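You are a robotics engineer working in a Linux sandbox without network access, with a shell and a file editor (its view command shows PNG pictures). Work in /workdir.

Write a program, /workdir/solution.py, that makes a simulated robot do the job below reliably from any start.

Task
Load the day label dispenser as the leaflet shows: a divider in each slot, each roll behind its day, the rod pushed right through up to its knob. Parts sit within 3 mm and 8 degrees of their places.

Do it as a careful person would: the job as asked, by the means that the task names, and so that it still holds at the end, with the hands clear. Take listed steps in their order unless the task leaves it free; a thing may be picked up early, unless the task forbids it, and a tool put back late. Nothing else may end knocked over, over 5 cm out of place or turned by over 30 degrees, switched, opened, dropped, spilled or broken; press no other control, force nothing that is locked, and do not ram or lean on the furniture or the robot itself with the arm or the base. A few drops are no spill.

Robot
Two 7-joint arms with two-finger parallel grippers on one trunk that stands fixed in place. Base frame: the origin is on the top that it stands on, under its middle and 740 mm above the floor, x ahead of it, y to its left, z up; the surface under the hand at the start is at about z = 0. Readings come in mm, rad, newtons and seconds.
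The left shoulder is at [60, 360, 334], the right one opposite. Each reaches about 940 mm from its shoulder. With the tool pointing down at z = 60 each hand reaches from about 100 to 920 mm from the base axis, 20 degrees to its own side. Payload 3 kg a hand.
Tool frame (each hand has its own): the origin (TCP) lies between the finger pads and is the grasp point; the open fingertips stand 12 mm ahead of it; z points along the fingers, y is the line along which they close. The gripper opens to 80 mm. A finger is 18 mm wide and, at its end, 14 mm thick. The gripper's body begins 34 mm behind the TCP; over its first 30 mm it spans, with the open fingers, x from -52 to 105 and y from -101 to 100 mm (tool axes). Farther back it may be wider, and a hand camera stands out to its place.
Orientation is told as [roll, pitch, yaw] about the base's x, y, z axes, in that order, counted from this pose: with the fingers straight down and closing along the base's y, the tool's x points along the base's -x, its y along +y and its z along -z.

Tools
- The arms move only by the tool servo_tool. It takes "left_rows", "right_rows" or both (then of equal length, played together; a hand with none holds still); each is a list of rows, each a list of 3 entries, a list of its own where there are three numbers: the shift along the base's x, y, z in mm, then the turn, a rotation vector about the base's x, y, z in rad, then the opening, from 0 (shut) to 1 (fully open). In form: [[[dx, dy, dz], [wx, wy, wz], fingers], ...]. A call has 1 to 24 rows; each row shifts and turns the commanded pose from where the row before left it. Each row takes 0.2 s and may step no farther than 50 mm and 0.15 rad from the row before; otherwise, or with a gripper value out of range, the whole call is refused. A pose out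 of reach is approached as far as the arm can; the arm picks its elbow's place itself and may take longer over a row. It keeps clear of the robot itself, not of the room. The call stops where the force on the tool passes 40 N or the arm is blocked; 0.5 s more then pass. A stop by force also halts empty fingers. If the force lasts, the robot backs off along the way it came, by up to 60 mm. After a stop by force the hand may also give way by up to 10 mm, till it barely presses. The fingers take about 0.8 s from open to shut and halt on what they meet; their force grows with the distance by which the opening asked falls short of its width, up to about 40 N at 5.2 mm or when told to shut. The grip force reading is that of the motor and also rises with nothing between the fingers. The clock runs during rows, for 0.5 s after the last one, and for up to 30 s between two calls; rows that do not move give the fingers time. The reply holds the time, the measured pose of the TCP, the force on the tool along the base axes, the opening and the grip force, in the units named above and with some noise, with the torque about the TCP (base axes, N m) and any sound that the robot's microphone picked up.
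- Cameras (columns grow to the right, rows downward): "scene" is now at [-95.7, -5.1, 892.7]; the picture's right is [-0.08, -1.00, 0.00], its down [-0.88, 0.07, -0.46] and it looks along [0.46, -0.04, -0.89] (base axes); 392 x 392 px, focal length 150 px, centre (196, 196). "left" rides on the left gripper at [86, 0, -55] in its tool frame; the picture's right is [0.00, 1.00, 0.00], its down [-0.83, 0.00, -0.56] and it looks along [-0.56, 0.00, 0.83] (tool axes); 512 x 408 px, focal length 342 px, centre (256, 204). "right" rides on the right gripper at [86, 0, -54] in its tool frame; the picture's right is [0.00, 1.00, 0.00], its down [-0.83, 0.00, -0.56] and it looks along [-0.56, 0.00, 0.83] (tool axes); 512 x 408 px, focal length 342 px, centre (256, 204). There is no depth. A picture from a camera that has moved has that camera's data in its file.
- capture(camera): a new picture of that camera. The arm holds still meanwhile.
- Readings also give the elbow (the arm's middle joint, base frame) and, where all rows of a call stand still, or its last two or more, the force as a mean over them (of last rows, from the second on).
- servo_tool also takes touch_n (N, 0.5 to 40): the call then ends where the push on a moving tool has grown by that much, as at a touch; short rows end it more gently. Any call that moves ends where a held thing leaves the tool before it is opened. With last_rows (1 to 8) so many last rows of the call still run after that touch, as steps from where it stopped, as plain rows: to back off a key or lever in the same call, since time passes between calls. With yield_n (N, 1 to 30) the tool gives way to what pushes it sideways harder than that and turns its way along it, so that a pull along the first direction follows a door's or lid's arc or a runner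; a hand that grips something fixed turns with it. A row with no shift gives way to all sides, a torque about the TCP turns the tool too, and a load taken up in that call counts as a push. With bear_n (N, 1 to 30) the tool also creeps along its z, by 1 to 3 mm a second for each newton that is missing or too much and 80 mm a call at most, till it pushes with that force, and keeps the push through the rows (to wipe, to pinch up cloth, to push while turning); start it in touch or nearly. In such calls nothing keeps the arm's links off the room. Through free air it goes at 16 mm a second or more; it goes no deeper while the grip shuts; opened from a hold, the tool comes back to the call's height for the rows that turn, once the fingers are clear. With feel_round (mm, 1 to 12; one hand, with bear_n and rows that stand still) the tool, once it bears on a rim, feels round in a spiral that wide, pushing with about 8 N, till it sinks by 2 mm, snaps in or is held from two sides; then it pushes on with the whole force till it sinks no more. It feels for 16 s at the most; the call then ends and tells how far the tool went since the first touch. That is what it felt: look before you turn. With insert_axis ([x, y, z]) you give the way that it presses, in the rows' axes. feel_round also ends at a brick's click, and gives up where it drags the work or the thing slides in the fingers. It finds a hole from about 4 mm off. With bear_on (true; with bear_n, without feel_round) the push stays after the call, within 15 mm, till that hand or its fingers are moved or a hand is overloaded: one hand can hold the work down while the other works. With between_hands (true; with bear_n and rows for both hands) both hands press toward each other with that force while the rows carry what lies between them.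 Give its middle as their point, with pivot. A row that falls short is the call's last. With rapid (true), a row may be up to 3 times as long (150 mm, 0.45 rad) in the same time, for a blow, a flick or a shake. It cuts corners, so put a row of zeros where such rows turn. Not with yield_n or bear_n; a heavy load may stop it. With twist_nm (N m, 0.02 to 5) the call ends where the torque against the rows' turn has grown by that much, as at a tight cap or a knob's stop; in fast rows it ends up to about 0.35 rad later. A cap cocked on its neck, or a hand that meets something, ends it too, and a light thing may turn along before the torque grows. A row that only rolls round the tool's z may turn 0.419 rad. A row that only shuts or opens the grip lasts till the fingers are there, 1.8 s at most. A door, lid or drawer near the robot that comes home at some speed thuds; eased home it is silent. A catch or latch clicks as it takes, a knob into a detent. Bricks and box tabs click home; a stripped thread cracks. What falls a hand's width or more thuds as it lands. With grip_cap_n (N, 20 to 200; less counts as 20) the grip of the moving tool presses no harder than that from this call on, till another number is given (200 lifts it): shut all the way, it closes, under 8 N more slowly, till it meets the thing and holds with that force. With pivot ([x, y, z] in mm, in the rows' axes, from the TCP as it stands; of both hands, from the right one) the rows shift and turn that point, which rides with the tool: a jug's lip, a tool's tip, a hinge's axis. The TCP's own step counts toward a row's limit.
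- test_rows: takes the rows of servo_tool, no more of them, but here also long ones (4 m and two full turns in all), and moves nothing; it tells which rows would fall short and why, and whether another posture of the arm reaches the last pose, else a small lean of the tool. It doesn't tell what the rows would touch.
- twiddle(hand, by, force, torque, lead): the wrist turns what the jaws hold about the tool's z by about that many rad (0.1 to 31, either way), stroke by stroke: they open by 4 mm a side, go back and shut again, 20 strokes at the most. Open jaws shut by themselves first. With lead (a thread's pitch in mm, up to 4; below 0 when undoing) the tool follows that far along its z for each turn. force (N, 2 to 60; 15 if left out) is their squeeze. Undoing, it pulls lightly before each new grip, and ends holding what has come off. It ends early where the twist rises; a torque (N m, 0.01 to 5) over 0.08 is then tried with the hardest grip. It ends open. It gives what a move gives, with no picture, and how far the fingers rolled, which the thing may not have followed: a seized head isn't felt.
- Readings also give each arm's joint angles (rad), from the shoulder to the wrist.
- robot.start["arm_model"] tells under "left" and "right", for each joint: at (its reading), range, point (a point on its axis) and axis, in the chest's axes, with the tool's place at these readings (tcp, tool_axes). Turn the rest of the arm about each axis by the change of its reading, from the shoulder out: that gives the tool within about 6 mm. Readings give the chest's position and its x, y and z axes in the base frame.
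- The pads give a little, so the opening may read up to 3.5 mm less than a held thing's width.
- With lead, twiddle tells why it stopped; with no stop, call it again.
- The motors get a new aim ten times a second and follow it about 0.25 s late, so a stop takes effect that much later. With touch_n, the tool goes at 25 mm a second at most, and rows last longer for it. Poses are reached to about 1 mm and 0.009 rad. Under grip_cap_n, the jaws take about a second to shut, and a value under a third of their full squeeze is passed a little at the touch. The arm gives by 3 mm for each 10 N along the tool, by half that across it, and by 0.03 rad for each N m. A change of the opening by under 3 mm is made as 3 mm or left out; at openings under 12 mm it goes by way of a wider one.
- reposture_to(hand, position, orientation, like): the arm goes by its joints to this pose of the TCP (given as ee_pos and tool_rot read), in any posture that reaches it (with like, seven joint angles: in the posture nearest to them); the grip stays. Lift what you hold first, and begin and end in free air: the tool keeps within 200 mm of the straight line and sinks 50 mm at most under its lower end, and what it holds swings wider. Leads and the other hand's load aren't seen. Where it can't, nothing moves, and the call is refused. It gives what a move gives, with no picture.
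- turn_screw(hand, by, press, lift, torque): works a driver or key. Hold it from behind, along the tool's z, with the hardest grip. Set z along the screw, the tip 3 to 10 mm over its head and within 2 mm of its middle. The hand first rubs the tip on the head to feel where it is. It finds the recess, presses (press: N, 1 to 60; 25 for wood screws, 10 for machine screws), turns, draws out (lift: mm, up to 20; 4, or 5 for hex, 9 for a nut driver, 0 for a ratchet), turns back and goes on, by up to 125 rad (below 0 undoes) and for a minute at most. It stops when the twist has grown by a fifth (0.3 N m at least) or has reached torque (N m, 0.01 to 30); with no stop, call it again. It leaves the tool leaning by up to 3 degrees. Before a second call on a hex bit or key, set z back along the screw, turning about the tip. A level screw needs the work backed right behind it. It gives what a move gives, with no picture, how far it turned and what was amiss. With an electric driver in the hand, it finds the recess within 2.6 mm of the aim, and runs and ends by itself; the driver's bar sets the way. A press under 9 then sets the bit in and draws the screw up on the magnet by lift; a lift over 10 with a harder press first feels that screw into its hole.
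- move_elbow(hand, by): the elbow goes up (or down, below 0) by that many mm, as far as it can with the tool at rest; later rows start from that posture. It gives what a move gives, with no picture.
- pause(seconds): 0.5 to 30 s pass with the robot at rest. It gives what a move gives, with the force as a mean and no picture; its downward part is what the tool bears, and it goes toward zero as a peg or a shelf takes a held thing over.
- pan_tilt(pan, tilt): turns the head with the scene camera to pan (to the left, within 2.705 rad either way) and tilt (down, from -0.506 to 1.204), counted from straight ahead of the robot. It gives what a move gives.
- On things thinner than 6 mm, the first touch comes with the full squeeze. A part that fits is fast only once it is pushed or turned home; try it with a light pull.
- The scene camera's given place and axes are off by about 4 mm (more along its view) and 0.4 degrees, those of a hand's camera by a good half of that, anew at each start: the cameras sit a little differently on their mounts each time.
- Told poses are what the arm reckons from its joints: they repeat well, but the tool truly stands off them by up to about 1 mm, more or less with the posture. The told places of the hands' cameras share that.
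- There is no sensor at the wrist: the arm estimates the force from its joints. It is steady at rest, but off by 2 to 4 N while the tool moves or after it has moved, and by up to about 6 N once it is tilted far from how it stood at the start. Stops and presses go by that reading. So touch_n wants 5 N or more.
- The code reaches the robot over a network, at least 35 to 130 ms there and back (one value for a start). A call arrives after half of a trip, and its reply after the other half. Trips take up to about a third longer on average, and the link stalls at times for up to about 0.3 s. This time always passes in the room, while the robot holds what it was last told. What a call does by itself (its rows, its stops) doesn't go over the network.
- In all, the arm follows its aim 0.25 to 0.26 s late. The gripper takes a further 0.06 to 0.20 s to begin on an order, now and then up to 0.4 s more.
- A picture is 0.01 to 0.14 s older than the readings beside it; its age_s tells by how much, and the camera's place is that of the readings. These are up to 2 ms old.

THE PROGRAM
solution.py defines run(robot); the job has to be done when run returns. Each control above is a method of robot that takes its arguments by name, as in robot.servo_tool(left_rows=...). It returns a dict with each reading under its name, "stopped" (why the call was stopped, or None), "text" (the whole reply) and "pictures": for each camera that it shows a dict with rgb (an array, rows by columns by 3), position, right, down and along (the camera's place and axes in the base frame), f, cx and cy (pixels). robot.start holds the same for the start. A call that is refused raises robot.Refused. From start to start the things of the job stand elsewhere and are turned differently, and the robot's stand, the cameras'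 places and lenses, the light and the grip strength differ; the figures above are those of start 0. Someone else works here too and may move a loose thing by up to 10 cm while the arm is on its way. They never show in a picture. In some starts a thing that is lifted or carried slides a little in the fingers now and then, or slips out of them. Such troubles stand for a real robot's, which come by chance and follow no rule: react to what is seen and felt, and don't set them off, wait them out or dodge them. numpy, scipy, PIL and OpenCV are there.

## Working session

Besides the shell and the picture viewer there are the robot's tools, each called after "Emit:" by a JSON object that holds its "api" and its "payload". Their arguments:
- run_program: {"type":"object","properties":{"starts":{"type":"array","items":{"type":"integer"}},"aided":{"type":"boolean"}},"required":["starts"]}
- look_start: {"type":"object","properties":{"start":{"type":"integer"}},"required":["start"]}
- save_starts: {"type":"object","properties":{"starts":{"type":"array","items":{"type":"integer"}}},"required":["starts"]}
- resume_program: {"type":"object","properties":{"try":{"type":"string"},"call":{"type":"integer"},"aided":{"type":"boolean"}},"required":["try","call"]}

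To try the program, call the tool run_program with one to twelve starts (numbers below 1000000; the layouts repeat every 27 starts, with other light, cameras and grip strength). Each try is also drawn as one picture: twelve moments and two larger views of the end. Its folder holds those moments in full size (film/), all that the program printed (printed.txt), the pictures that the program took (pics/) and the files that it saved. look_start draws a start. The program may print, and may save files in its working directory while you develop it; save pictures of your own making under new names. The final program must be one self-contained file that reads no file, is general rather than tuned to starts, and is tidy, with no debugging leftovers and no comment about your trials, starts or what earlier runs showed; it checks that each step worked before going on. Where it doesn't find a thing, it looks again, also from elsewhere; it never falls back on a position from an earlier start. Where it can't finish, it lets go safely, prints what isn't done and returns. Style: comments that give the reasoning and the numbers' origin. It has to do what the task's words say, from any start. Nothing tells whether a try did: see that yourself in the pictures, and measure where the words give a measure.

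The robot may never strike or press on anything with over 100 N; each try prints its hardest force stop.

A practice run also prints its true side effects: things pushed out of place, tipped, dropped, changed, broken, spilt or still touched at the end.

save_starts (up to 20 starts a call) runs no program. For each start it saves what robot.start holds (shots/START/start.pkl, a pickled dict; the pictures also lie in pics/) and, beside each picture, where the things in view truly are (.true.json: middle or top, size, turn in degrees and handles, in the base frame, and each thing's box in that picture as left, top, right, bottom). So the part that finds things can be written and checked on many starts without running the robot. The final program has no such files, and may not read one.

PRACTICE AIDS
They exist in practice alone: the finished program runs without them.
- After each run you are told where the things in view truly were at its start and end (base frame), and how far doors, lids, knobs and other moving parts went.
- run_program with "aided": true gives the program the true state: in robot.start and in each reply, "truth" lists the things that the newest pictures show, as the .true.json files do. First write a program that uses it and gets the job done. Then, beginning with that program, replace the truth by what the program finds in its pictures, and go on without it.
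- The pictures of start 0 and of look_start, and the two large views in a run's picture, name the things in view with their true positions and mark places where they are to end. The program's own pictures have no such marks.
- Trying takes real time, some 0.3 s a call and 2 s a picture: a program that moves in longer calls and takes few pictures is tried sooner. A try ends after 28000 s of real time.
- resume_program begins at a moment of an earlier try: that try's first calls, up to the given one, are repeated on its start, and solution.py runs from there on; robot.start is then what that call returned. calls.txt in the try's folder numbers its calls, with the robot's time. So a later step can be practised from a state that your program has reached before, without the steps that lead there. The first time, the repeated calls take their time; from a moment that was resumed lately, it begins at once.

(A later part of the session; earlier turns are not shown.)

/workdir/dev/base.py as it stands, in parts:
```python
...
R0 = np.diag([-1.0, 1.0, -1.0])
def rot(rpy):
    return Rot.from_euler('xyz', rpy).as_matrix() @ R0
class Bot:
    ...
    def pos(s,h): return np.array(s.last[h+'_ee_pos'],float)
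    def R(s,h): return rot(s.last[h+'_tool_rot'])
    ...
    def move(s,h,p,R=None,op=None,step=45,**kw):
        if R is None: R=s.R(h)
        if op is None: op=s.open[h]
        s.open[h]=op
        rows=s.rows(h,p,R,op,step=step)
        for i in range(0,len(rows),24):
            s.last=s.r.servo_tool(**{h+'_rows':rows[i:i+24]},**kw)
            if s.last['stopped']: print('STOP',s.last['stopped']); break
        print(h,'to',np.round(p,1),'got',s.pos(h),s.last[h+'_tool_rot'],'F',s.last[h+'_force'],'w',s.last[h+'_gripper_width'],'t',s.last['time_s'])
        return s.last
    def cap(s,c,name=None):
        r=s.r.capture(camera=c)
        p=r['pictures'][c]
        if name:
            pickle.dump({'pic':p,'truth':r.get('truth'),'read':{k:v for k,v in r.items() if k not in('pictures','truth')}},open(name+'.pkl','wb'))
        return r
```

View /workdir/runs/004_start0/film.png

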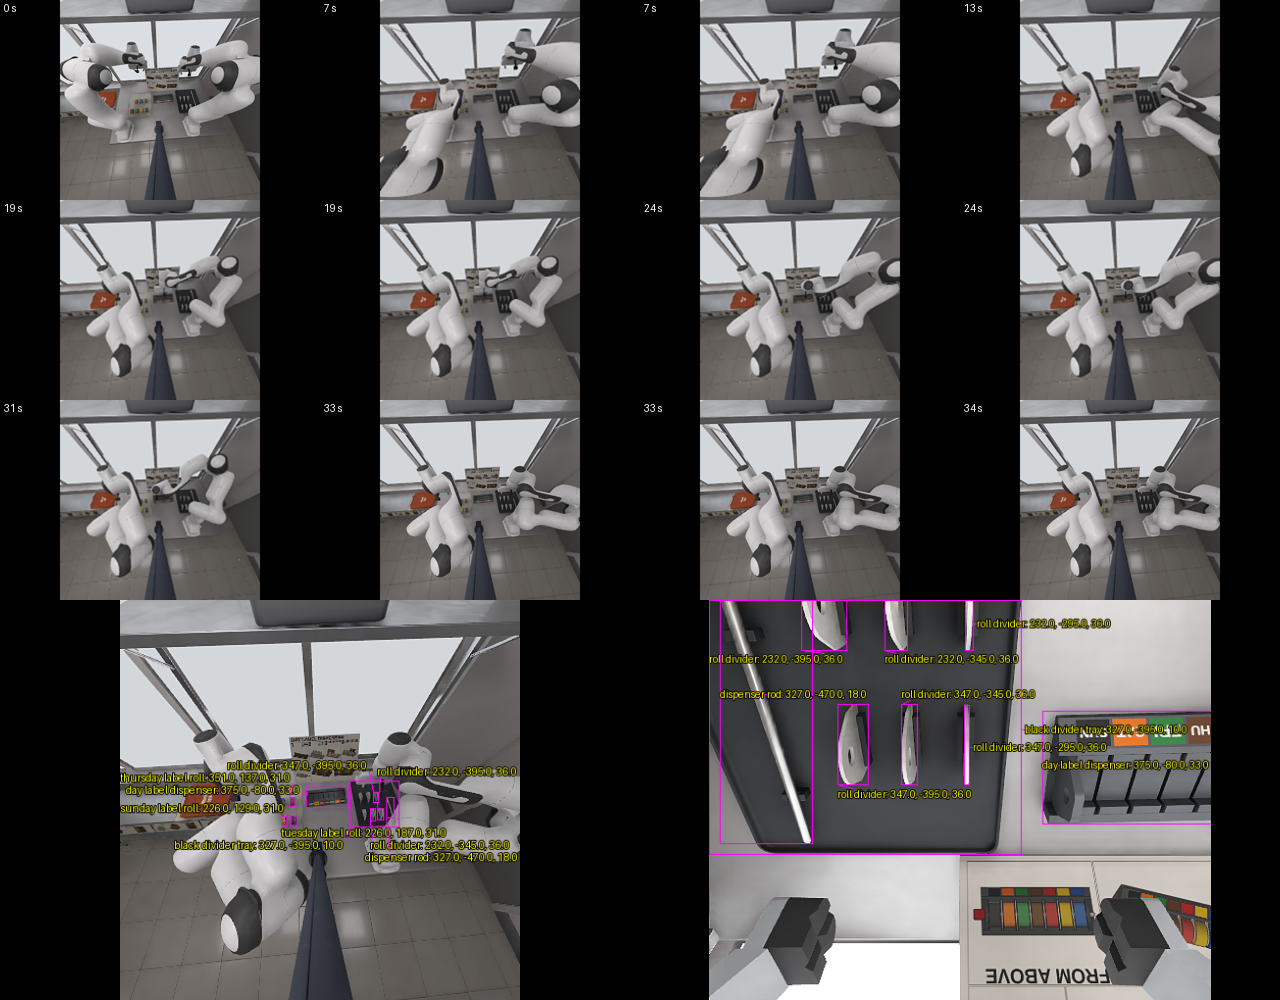

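```bash
cd /workdir; cat > dev/mont.py <<'EOF'
import sys
from PIL import Image, ImageDraw
def mont(files,out,cols=2,scale=2,rot=True):
    ims=[Image.open(f).convert('RGB') for f in files]
    ims=[(m.rotate(180) if rot else m).resize((int(m.width*scale),int(m.height*scale)),Image.LANCZOS) for m in ims]
    w=max(m.width for m in ims);h=max(m.height for m in ims)
    W=Image.new('RGB',(w*cols,h*((len(ims)+cols-1)//cols)))
    for i,m in enumerate(ims):
        ImageDraw.Draw(m).text((4,4),files[i].split('/')[-1],fill=(255,255,0))
        W.paste(m,((i%cols)*w,(i//cols)*h))
    W.save(out)
if __name__=='__main__':
    mont(sys.argv[5:],sys.argv[1],int(sys.argv[2]),float(sys.argv[3]),sys.argv[4]=='r')
EOF
P=runs/004_start0/pics; python3 dev/mont.py /tmp/a.png 2 1.9 r $P/029_right.png $P/031_right.png $P/035_right.png $P/033_right.png;  python3 dev/mont.py /tmp/b.png 2 1.9 r $P/007_left.png $P/013_right.png $P/024_right.png $P/026_right.png
```

```text
(no output)
```

View /tmp/a.png

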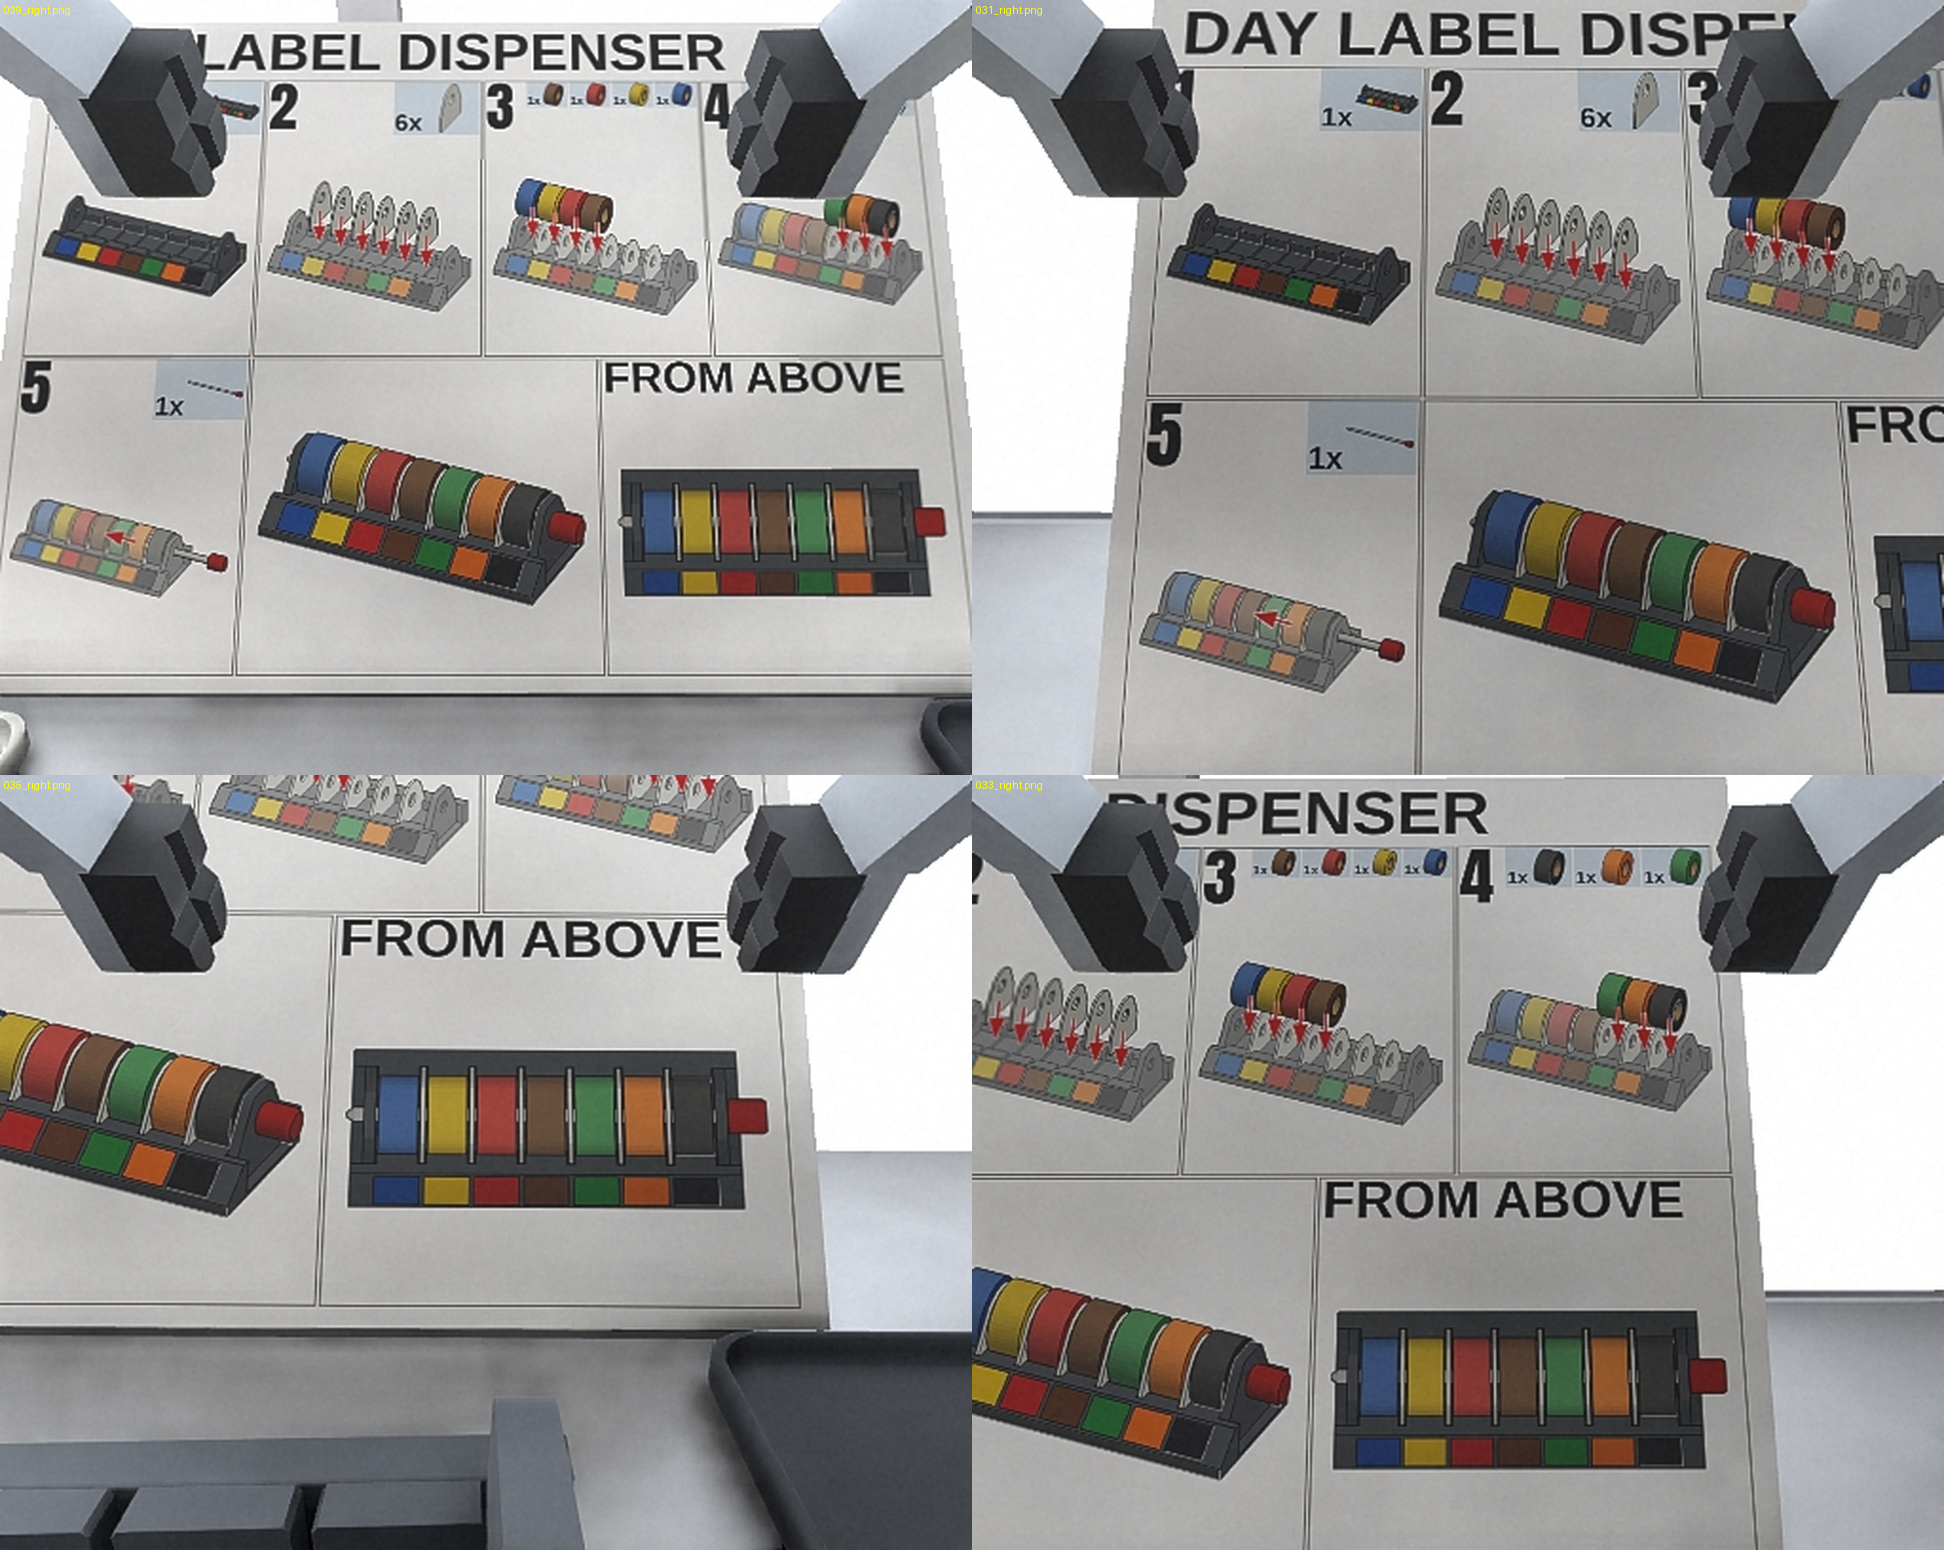

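View /tmp/b.png

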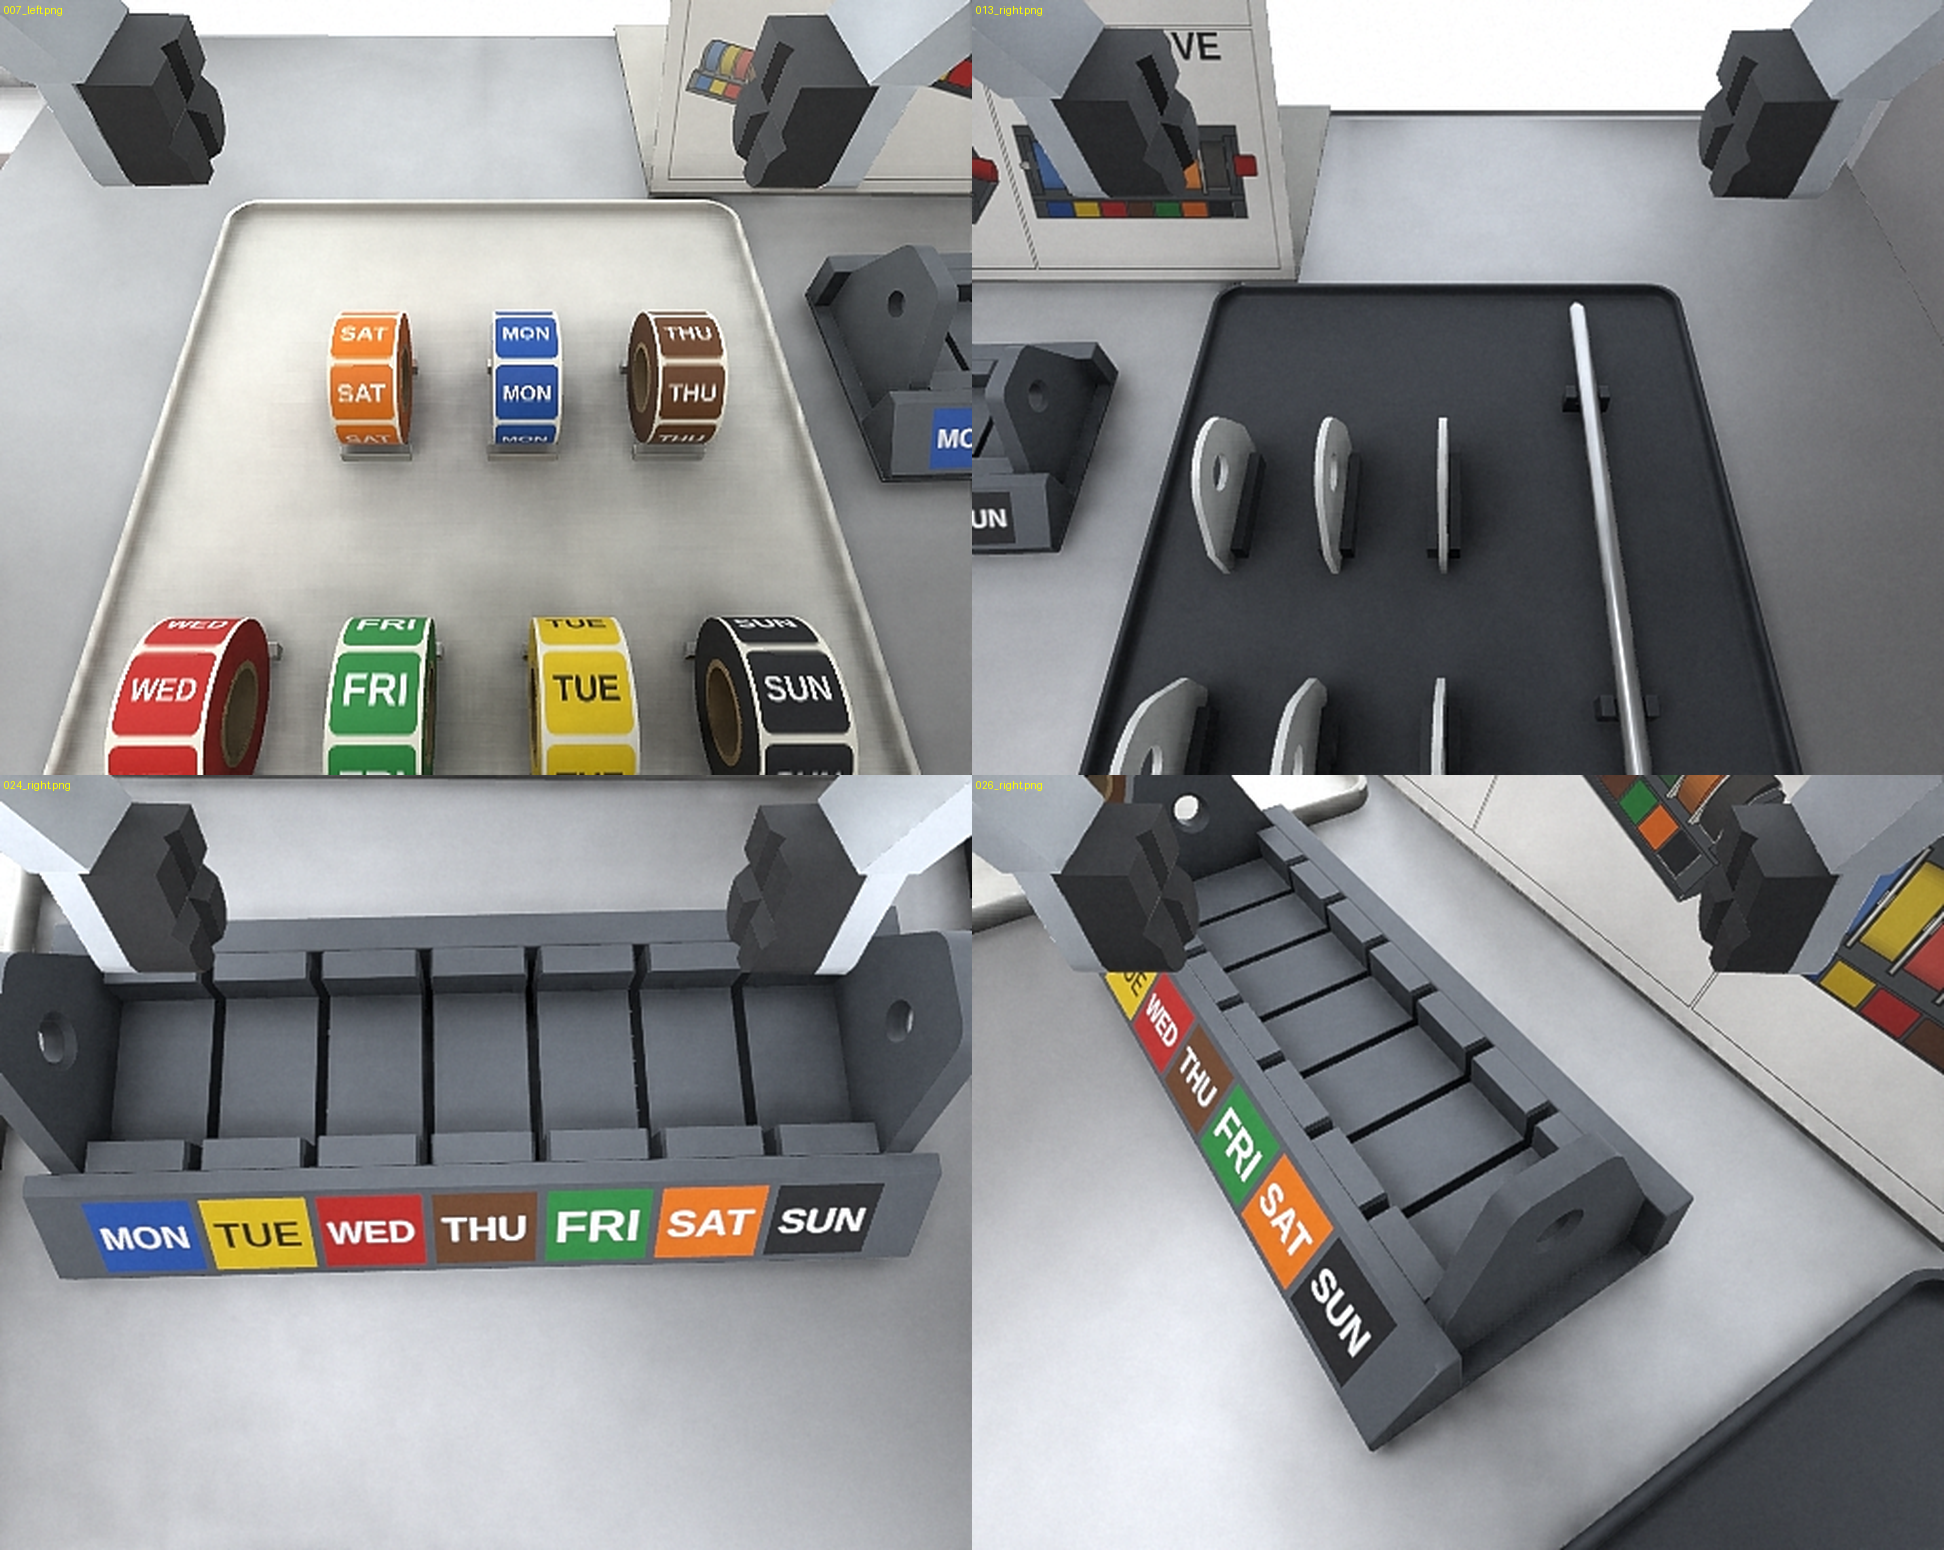

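```bash
cd /workdir; cat > dev/chk.py <<'EOF'
import sys; sys.path.insert(0,'dev')
from base import *
import glob,os
from PIL import Image
ids=sorted(int(os.path.basename(p)) for p in glob.glob('shots/*'))
tiles=[]
for i in ids[:12]:
    s=pickle.load(open(f'shots/{i}/start.pkl','rb'))
    for h in('left','right'):
        p=s['pictures'][h];R=rot(s[h+'_tool_rot']);t=np.array(s[h+'_ee_pos'])
        print(i,h,np.round(R.T@(p['position']-t),1),np.round(R.T@p['right'],4),np.round(R.T@p['along'],4),p['f'],p['cx'],p['cy'],s[h+'_gripper_width'])
        a=p['rgb']; tiles.append(np.hstack([a[280:408,20:150],a[280:408,362:492]]))
W=np.vstack([np.hstack(tiles[i:i+4]) for i in range(0,24,4)])
Image.fromarray(W).resize((W.shape[1]*2,W.shape[0]*2),Image.LANCZOS).save('/tmp/a.png')
EOF
python3 dev/chk.py
```

```text
0 left [ 84.9  -1.1 -52.9] [-1.e-03  1.e+00 -3.e-04] [-5.612e-01 -3.000e-04  8.277e-01] 341.9 256.0 204.0 80.0
0 right [ 85.7  -0.3 -55.4] [-8.e-04  1.e+00 -9.e-04] [-5.619e-01  3.000e-04  8.273e-01] 341.9 256.0 204.0 80.0
1 left [ 85.3  -0.9 -52.5] [4.e-04 1.e+00 1.e-04] [-5.599e-01  2.000e-04  8.286e-01] 341.9 256.0 204.0 80.0
1 right [ 85.5  -0.8 -55.8] [ 0.0015  1.     -0.0011] [-0.56    0.0017  0.8285] 341.9 256.0 204.0 80.0
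2 left [ 86.2  -1.2 -52.6] [2.e-04 1.e+00 5.e-04] [-5.621e-01 -3.000e-04  8.271e-01] 341.9 256.0 204.0 80.0
2 right [ 86.2  -0.4 -55.4] [6.e-04 1.e+00 5.e-04] [-5.623e-01 -2.000e-04  8.269e-01] 341.9 256.0 204.0 80.0
3 left [ 84.6  -0.3 -53.1] [-8.0e-04  1.0e+00 -1.9e-03] [-0.5611  0.0011  0.8278] 341.9 256.0 204.0 80.1
3 right [ 85.5  -0.2 -55.2] [-0.0014  1.     -0.0013] [-5.620e-01  2.000e-04  8.271e-01] 341.9 256.0 204.0 80.1
4 left [ 84.8  -0.1 -52.8] [ 1.e-03  1.e+00 -4.e-04] [-5.639e-01  8.000e-04  8.259e-01] 341.9 256.0 204.0 80.0
4 right [ 85.1  -0.1 -55.4] [-3.e-04  1.e+00  1.e-03] [-0.5632 -0.0009  0.8263] 341.9 256.0 204.0 80.0
5 left [ 84.8   0.5 -53. ] [ 0.0013  1.     -0.002 ] [-0.5623  0.0024  0.827 ] 341.9 256.0 204.0 80.0
5 right [ 85.2   0.3 -55.4] [ 0.0011  1.     -0.0023] [-0.5616  0.0025  0.8273] 341.9 256.0 204.0 80.0
6 left [ 85.8  -1.  -52.3] [3.0e-04 1.0e+00 2.1e-03] [-0.5622 -0.0015  0.8269] 341.9 256.0 204.0 80.0
6 right [ 85.7  -0.7 -55.2] [0.0019 1.     0.002 ] [-5.631e-01 -6.000e-04  8.264e-01] 341.9 256.0 204.0 80.0
7 left [ 85.1   1.3 -52. ] [-5.e-04  1.e+00 -3.e-04] [-0.5628  0.      0.8266] 341.9 256.0 204.0 80.1
7 right [ 85.5   0.4 -55.6] [-7.e-04  1.e+00 -2.e-04] [-5.619e-01 -2.000e-04  8.272e-01] 341.9 256.0 204.0 80.1
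8 left [ 85.3   1.  -52.7] [ 7.e-04  1.e+00 -1.e-03] [-0.5622  0.0012  0.827 ] 341.9 256.0 204.0 80.0
8 right [ 85.4   0.6 -55.6] [-1.3e-03  1.0e+00 -7.0e-04] [-5.623e-01 -1.000e-04  8.270e-01] 341.9 256.0 204.0 80.0
9 left [ 85.9  -1.  -52.8] [-0.0022  1.     -0.0013] [-5.619e-01 -2.000e-04  8.273e-01] 341.9 256.0 204.0 80.0
9 right [ 85.7  -0.4 -55.4] [-1.6e-03  1.0e+00 -5.0e-04] [-5.617e-01 -5.000e-04  8.273e-01] 341.9 256.0 204.0 80.0
10 left [ 85.7  -1.3 -52.6] [-4.e-04  1.e+00 -1.e-03] [-5.623e-01  7.000e-04  8.269e-01] 341.9 256.0 204.0 80.0
10 right [ 85.7  -0.3 -55.4] [ 0.e+00  1.e+00 -6.e-04] [-5.616e-01  5.000e-04  8.274e-01] 341.9 256.0 204.0 80.0
11 left [ 85.3   0.7 -52.8] [-2.0e-04  1.0e+00  1.4e-03] [-0.5628 -0.0013  0.8266] 341.9 256.0 204.0 80.1
11 right [ 85.4   0.7 -55.3] [-0.0017  1.      0.0016] [-0.5636 -0.0022  0.8261] 341.9 256.0 204.0 80.1
```

View /tmp/a.png

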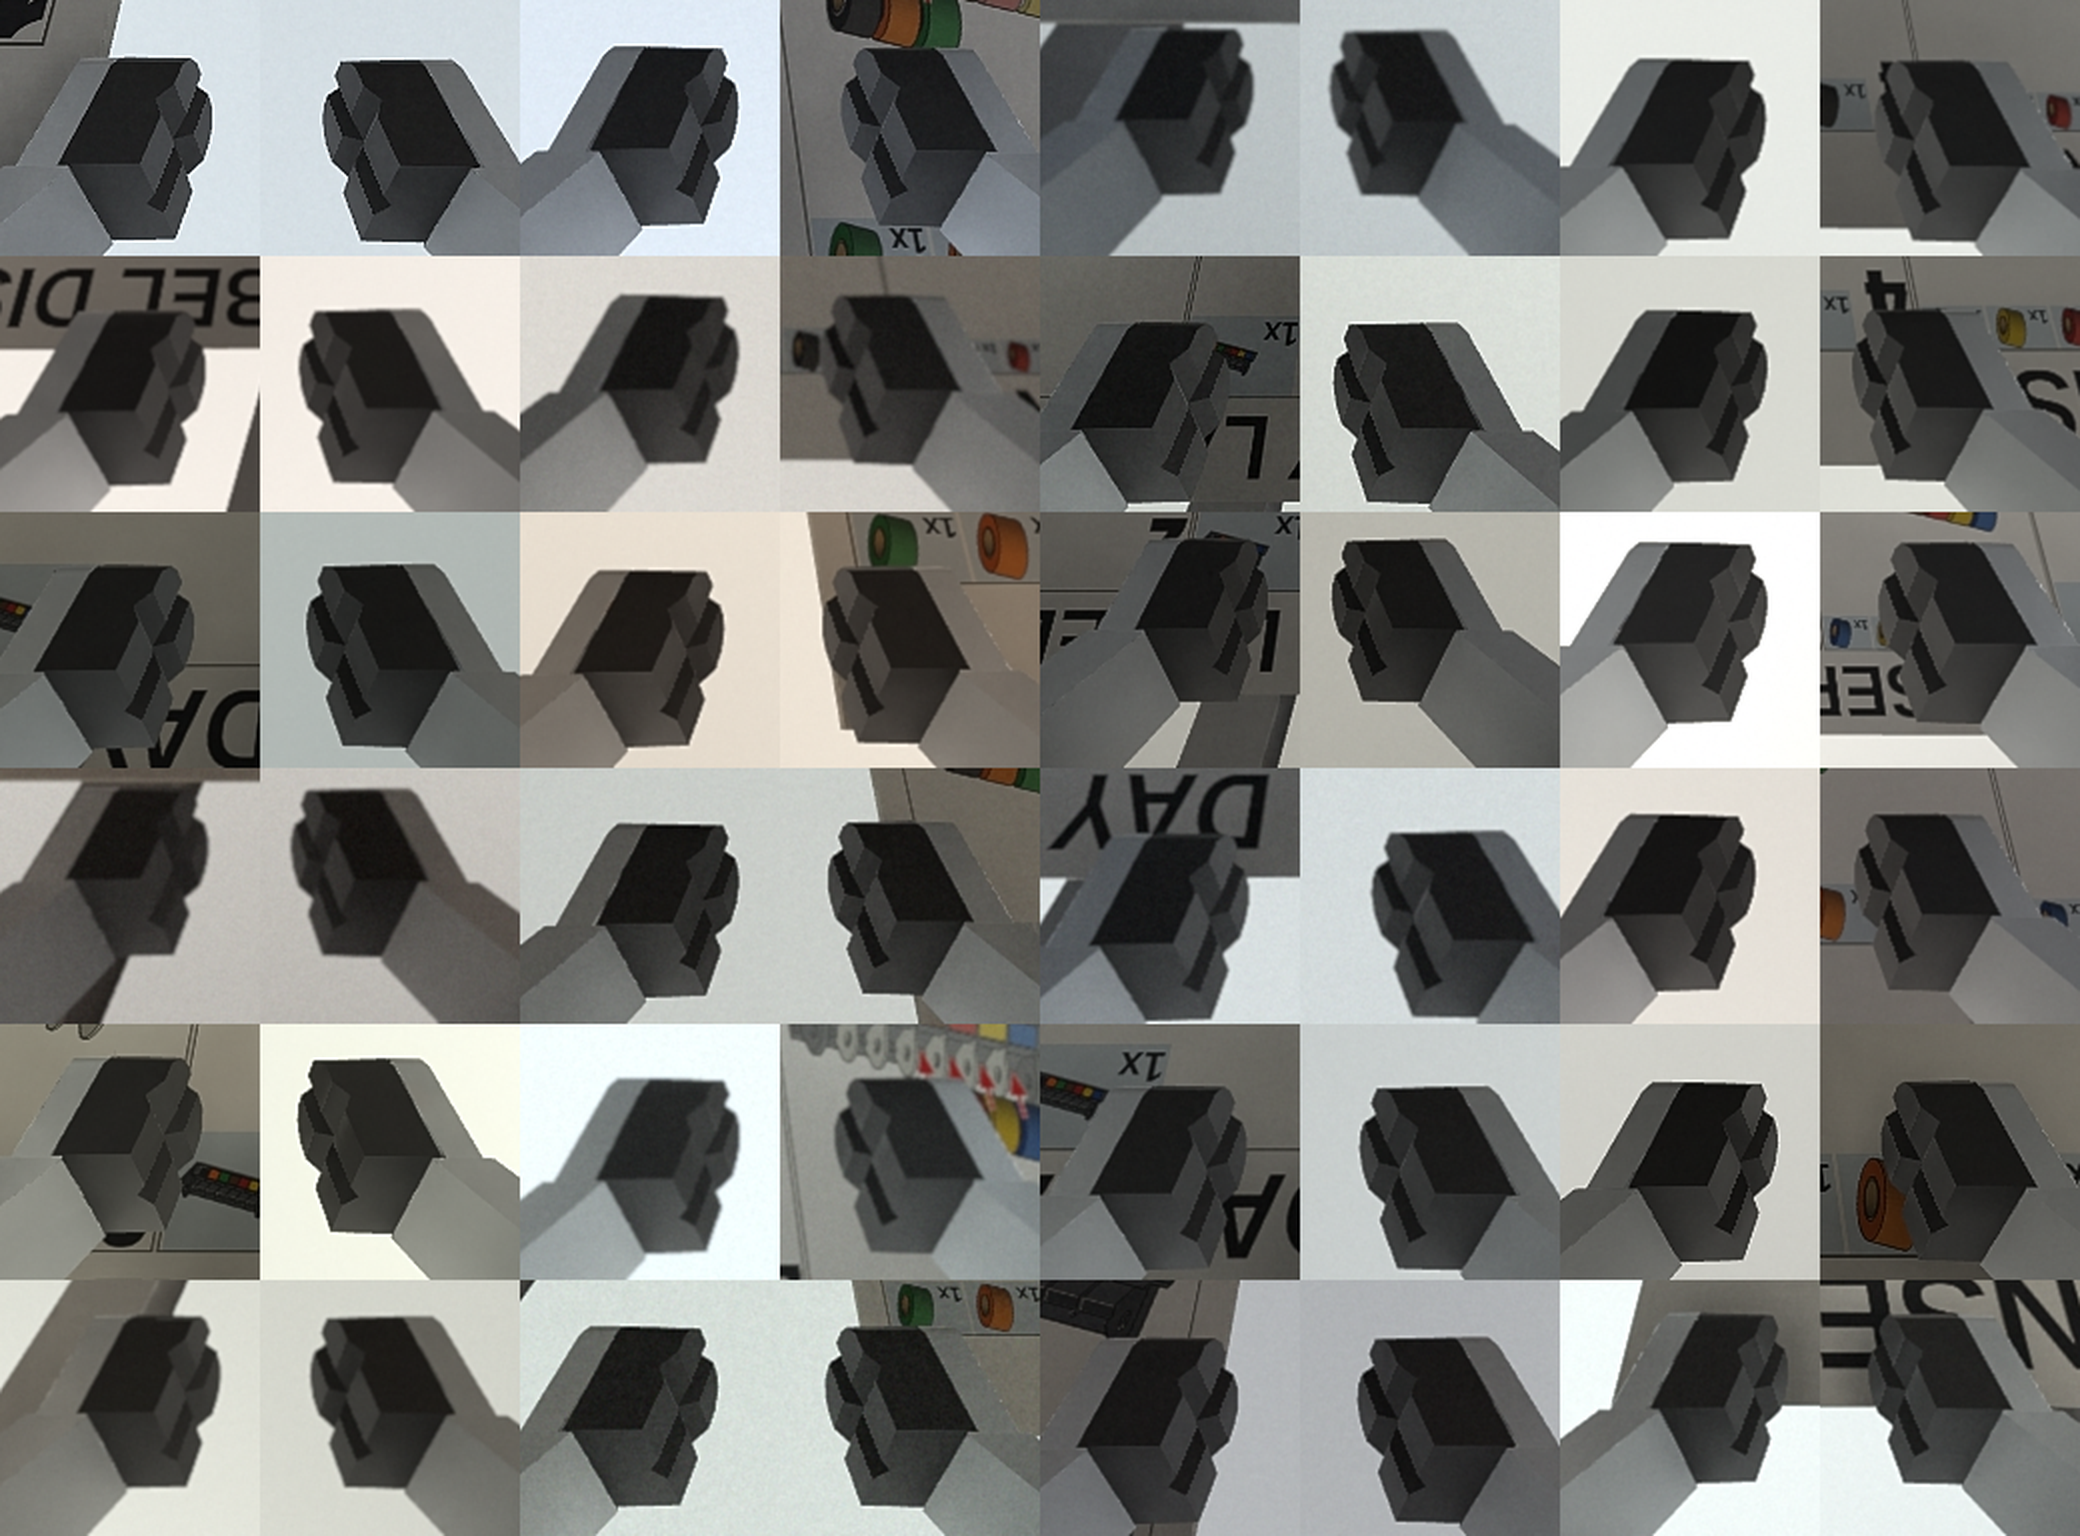

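```bash
cd /workdir; head -c 1200 runs/004_start0/printed.txt; echo; python3 - <<'EOF'
import sys; sys.path.insert(0,'dev')
from base import *
import glob
for f in sorted(glob.glob('runs/004_start0/*.pkl')):
    d=pickle.load(open(f,'rb'))
    print(f,d['read'].keys(),d['read']['taken'],{k:v for k,v in d['pic'].items() if k!='rgb'})
    break
EOF
```

```text
[{'name': 'day label dispenser', 'centre': [375.0, -80.0, 33.0], 'size': [260.0, 107.0, 66.0], 'yaw': -88.0, 'tilt': 0, 'foot_top_z': [0.0, 66.0]}, {'name': 'monday label roll', 'centre': [351.0, 199.0, 31.0], 'size': [26.0, 53.0, 53.0], 'yaw': -90.0, 'tilt': 0, 'foot_top_z': [4.0, 57.0]}, {'name': 'tuesday label roll', 'centre': [226.0, 187.0, 31.0], 'size': [26.0, 53.0, 53.0], 'yaw': -90.0, 'tilt': 0, 'foot_top_z': [4.0, 57.0]}, {'name': 'wednesday label roll', 'centre': [225.0, 303.0, 31.0], 'size': [26.0, 53.0, 53.0], 'yaw': -90.0, 'tilt': 0, 'foot_top_z': [4.0, 57.0]}, {'name': 'thursday label roll', 'centre': [351.0, 137.0, 31.0], 'size': [26.0, 53.0, 53.0], 'yaw': -90.0, 'tilt': 0, 'foot_top_z': [4.0, 57.0]}, {'name': 'friday label roll', 'centre': [226.0, 245.0, 31.0], 'size': [26.0, 53.0, 53.0], 'yaw': -90.0, 'tilt': 0, 'foot_top_z': [4.0, 57.0]}, {'name': 'saturday label roll', 'centre': [351.0, 261.0, 31.0], 'size': [26.0, 53.0, 53.0], 'yaw': -90.0, 'tilt': 0, 'foot_top_z': [4.0, 57.0]}, {'name': 'sunday label roll', 'centre': [226.0, 129.0, 31.0], 'size': [26.0, 53.0, 53.0], 'yaw': -90.0, 'tilt': 0, 'foot_top_z': [4.0, 57.0]}, {'name': 'roll divider', 'centre': [232.0, 
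runs/004_start0/bt1.pkl dict_keys(['stopped', 'text', 'taken'])  {'position': array([ 214.1, -400.5,  305.1]), 'right': array([-1.e-04,  1.e+00,  5.e-04]), 'down': array([ 8.268e-01, -3.000e-04,  5.626e-01]), 'along': array([ 5.626e-01,  5.000e-04, -8.268e-01]), 'f': 341.9, 'cx': 256.0, 'cy': 204.0, 'age_s': 0.024}
```

```bash
cd /workdir && python3 - <<'EOF'
s=open('dev/base.py').read()
s=s.replace("""        if name:
            pickle.dump({'pic':p,'truth':r.get('truth'),'read':{k:v for k,v in r.items() if k not in('pictures','truth')}},open(name+'.pkl','wb'))""","""        if name:
            pickle.dump({'pic':p,'truth':r.get('truth'),'hand':c,'read':{k:v for k,v in s.last.items() if k not in('pictures','truth')}},open(name+'.pkl','wb'))""")
s=s.replace("'t',s.last['time_s'])","'q',s.last[h+'_joint angles'])")
s+='''
CAM=np.array([85.5,0,-55.0]); ALONG=np.array([-0.562,0,0.827])
def view(target,dist,pitch,yaw,roll=0):
    R=Rot.from_euler('z',yaw).as_matrix()@Rot.from_euler('y',pitch).as_matrix()@Rot.from_euler('x',roll).as_matrix()@R0
    a=np.array([-0.42,0,0.907])
    return np.array(target,float)-R@(CAM+a*dist),R
'''
open('dev/base.py','w').write(s)
EOF
cat dev/base.py > solution.py; cat >> solution.py <<'EOF'
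def run(robot):
    b=Bot(robot)
    b.move('left',[600,400,380])
    b.move('right',[500,-340,380])
    D=np.array([291,-96,30.])
    k=0
    for t,d,p,y in [((0,0,0),330,0.3,0),((0,0,0),240,0.5,0),((0,0,0),240,0.0,0.1),((0,0,0),260,-0.3,0),((0,70,0),190,0.5,0),((0,-70,0),190,0.5,0),
          ((0,-70,0),220,0.3,0.7),((0,-90,0),230,0.0,1.65),((0,-110,10),220,-0.35,1.65),((0,70,0),220,0.2,1.65),((0,0,0),300,0.5,1.65),((0,0,0),260,0.4,2.3),((0,0,0),260,0.55,0.8),((0,0,0),260,0.3,-0.7),((0,90,0),230,0.2,-1.3),((0,0,0),260,0.75,0.0)]:
        P,R=view(D+t,d,p,y)
        b.move('right',P,R); b.cap('right','d%02d'%k); k+=1
    b.move('right',[380,-330,200],rot([0,0.4,0]))
    for t,d,p,y in [((347,-295,36),220,0.2,-0.7),((347,-295,36),200,0.0,-1.3),((347,-345,36),200,0.5,0),((290,-345,36),330,0.6,0),((347,-395,36),220,0.1,1.0),((347,-395,36),200,-0.2,1.57),((440,-470,18),200,0.3,1.2),((230,-470,18),230,0.6,0.0),((230,-470,18),230,0.6,0.5)]:
        P,R=view(t,d,p,y)
        b.move('right',P,R); b.cap('right','t%02d'%k); k+=1
    b.move('right',[400,-345,150],rot([0,0.4,0]))
    for y in (-295,-345,-395):
      for tilt in (0.2,0.3,0.4,0.5,0.6,0.7):
        rows=[]
        P=b.pos('right');R=b.R('right')
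        for p in ([300,y,150],[232,y,130],[232,y,55]):
            R2=rot([0,tilt,0]); rows.append([(np.array(p)-P).tolist(),Rot.from_matrix(R2@R.T).as_rotvec().tolist(),0.3]);P=np.array(p,float);R=R2
        r=robot.test_rows(right_rows=rows); print(y,tilt,r['text'])
    print(r)
EOF
```

```text
(no output)
```

Emit:
{"api": "run_program", "payload": {"starts": [26], "aided": true}}

```text
start 26: the program ran to its end; ended at 59 s after 72 calls; force stops 0; side effects: none; picture: runs/005_start26/film.png
truly, at the start (base frame, mm): day label dispenser middle [291.0, -96.0, 33.0], turned -85.0 degrees; monday label roll middle [357.0, 198.0, 31.0], turned -90.0 degrees; tuesday label roll middle [232.0, 186.0, 31.0], turned -90.0 degrees; wednesday label roll middle [232.0, 302.0, 31.0], turned -90.0 degrees; thursday label roll middle [357.0, 136.0, 31.0], turned -90.0 degrees; friday label roll middle [232.0, 244.0, 31.0], turned -90.0 degrees; saturday label roll middle [357.0, 260.0, 31.0], turned -90.0 degrees; sunday label roll middle [232.0, 128.0, 31.0], turned -90.0 degrees; roll divider middle [232.0, -295.0, 36.0], turned -90.0 degrees; roll divider middle [232.0, -345.0, 36.0], turned -90.0 degrees; roll divider middle [232.0, -395.0, 36.0], turned -90.0 degrees; roll divider middle [347.0, -295.0, 36.0], turned -90.0 degrees; roll divider middle [347.0, -345.0, 36.0], turned -90.0 degrees; roll divider middle [347.0, -395.0, 36.0], turned -90.0 degrees; dispenser rod middle [327.0, -470.0, 18.0], turned 180.0 degrees; day label leaflet middle [597.0, -90.0, 133.0], turned -90.0 degrees
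truly, at the end (base frame, mm): day label dispenser middle [291.0, -96.0, 33.0], turned -85.0 degrees; monday label roll middle [357.0, 198.0, 31.0], turned -90.0 degrees; tuesday label roll middle [232.0, 186.0, 31.0], turned -90.0 degrees; wednesday label roll middle [232.0, 302.0, 31.0], turned -90.0 degrees; thursday label roll middle [357.0, 136.0, 31.0], turned -90.0 degrees; friday label roll middle [232.0, 244.0, 31.0], turned -90.0 degrees; saturday label roll middle [357.0, 260.0, 31.0], turned -90.0 degrees; sunday label roll middle [232.0, 128.0, 31.0], turned -90.0 degrees; roll divider middle [232.0, -295.0, 36.0], turned -90.0 degrees; roll divider middle [232.0, -345.0, 36.0], turned -90.0 degrees; roll divider middle [232.0, -395.0, 36.0], turned -90.0 degrees; roll divider middle [347.0, -295.0, 36.0], turned -90.0 degrees; roll divider middle [347.0, -345.0, 36.0], turned -90.0 degrees; roll divider middle [347.0, -395.0, 36.0], turned -90.0 degrees; dispenser rod middle [327.0, -470.0, 18.0], turned 180.0 degrees; black divider tray middle [327.0, -395.0, 10.0], turned -90.0 degrees
 arm reaches the last pose)
-395 0.5 every row is in reach
-395 0.6 every row is in reach
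-395 0.7 every row is in reach
{'stopped': None, 'text': 'every row is in reach', 'every row is in reach': '', 'truth': [{'name': 'day label dispenser', 'centre': [291.0, -96.0, 33.0], 'size': [260.0, 107.0, 66.0], 'yaw': -85.0, 'tilt': 0, 'foot_top_z': [0.0, 66.0]}, {'name': 'monday label roll', 'centre': [357.0, 198.0, 31.0], 'size': [26.0, 53.0, 53.0], 'yaw': -90.0, 'tilt': 0, 'foot_top_z': [4.0, 57.0]}, {'name': 'tuesday label roll', 'centre': [232.0, 186.0, 31.0], 'size': [26.0, 53.0, 53.0], 'yaw': -90.0, 'tilt': 0, 'foot_top_z': [4.0, 57.0]}, {'name': 'wednesday label roll', 'centre': [232.0, 302.0, 31.0], 'size': [26.0, 53.0, 53.0], 'yaw': -90.0, 'tilt': 0, 'foot_top_z': [4.0, 57.0]}, {'name': 'thursday label roll', 'centre': [357.0, 136.0, 31.0], 'size': [26.0, 53.0, 53.0], 'yaw': -90.0, 'tilt': 0, 'foot_top_z': [4.0, 57.0]}, {'name': 'friday label roll', 'centre': [232.0, 244.0, 31.0], 'size': [26.0, 53.0, 53.0], 'yaw': -90.0, 'tilt': 0, 'foot_top_z': [4.0, 57.0]}, {'name': 'saturday label roll', 'centre': [357.0, 260.0, 31.0], 'size': [26.0, 53.0, 53.0], 'yaw': -90.0, 'tilt': 0, 'foot_top_z': [4.0, 57.0]}, {'name': 'sunday label roll', 'centre': [232.0, 128.0, 31.0], 'size': [26.0, 53.0, 53.0], 'yaw': -90.0, 'tilt': 0, 'foot_top_z': [4.0, 57.0]}, {'name': 'roll divider', 'centre': [232.0, -295.0, 36.0], 'size': [3.0, 66.0, 64.0], 'yaw': -90.0, 'tilt': 0, 'foot_top_z': [4.0, 68.0]}, {'name': 'roll divider', 'centre': [232.0, -345.0, 36.0], 'size': [3.0, 66.0, 64.0], 'yaw': -90.0, 'tilt': 0, 'foot_top_z': [4.0, 68.0]}, {'name': 'roll divider', 'centre': [232.0, -395.0, 36.0], 'size': [3.0, 66.0, 64.0], 'yaw': -90.0, 'tilt': 0, 'foot_top_z': [4.0, 68.0]}, {'name': 'roll divider', 'centre': [347.0, -295.0, 36.0], 'size': [3.0, 66.0, 64.0], 'yaw': -90.0, 'tilt': 0,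 'foot_top_z': [4.0, 68.0]}, {'name': 'roll divider', 'centre': [347.0, -345.0, 36.0], 'size': [3.0, 66.0, 64.0], 'yaw': -90.0, 'tilt': 0, 'foot_top_z': [4.0, 68.0]}, {'name': 'roll divider', 'centre': [347.0, -395.0, 36.0], 'size': [3.0, 66.0, 64.0], 'yaw': -90.0, 'tilt': 0, 'foot_top_z': [4.0, 68.0]}, {'name': 'dispenser rod', 'centre': [327.0, -470.0, 18.0], 'size': [282.0, 24.0, 24.0], 'yaw': 180.0, 'tilt': 0, 'foot_top_z': [6.0, 30.0]}, {'name': 'black divider tray', 'centre': [327.0, -395.0, 10.0], 'size': [280.0, 330.0, 19.0], 'yaw': -90.0, 'tilt': 0, 'foot_top_z': [0.0, 19.0]}], 'pictures': {}}
```

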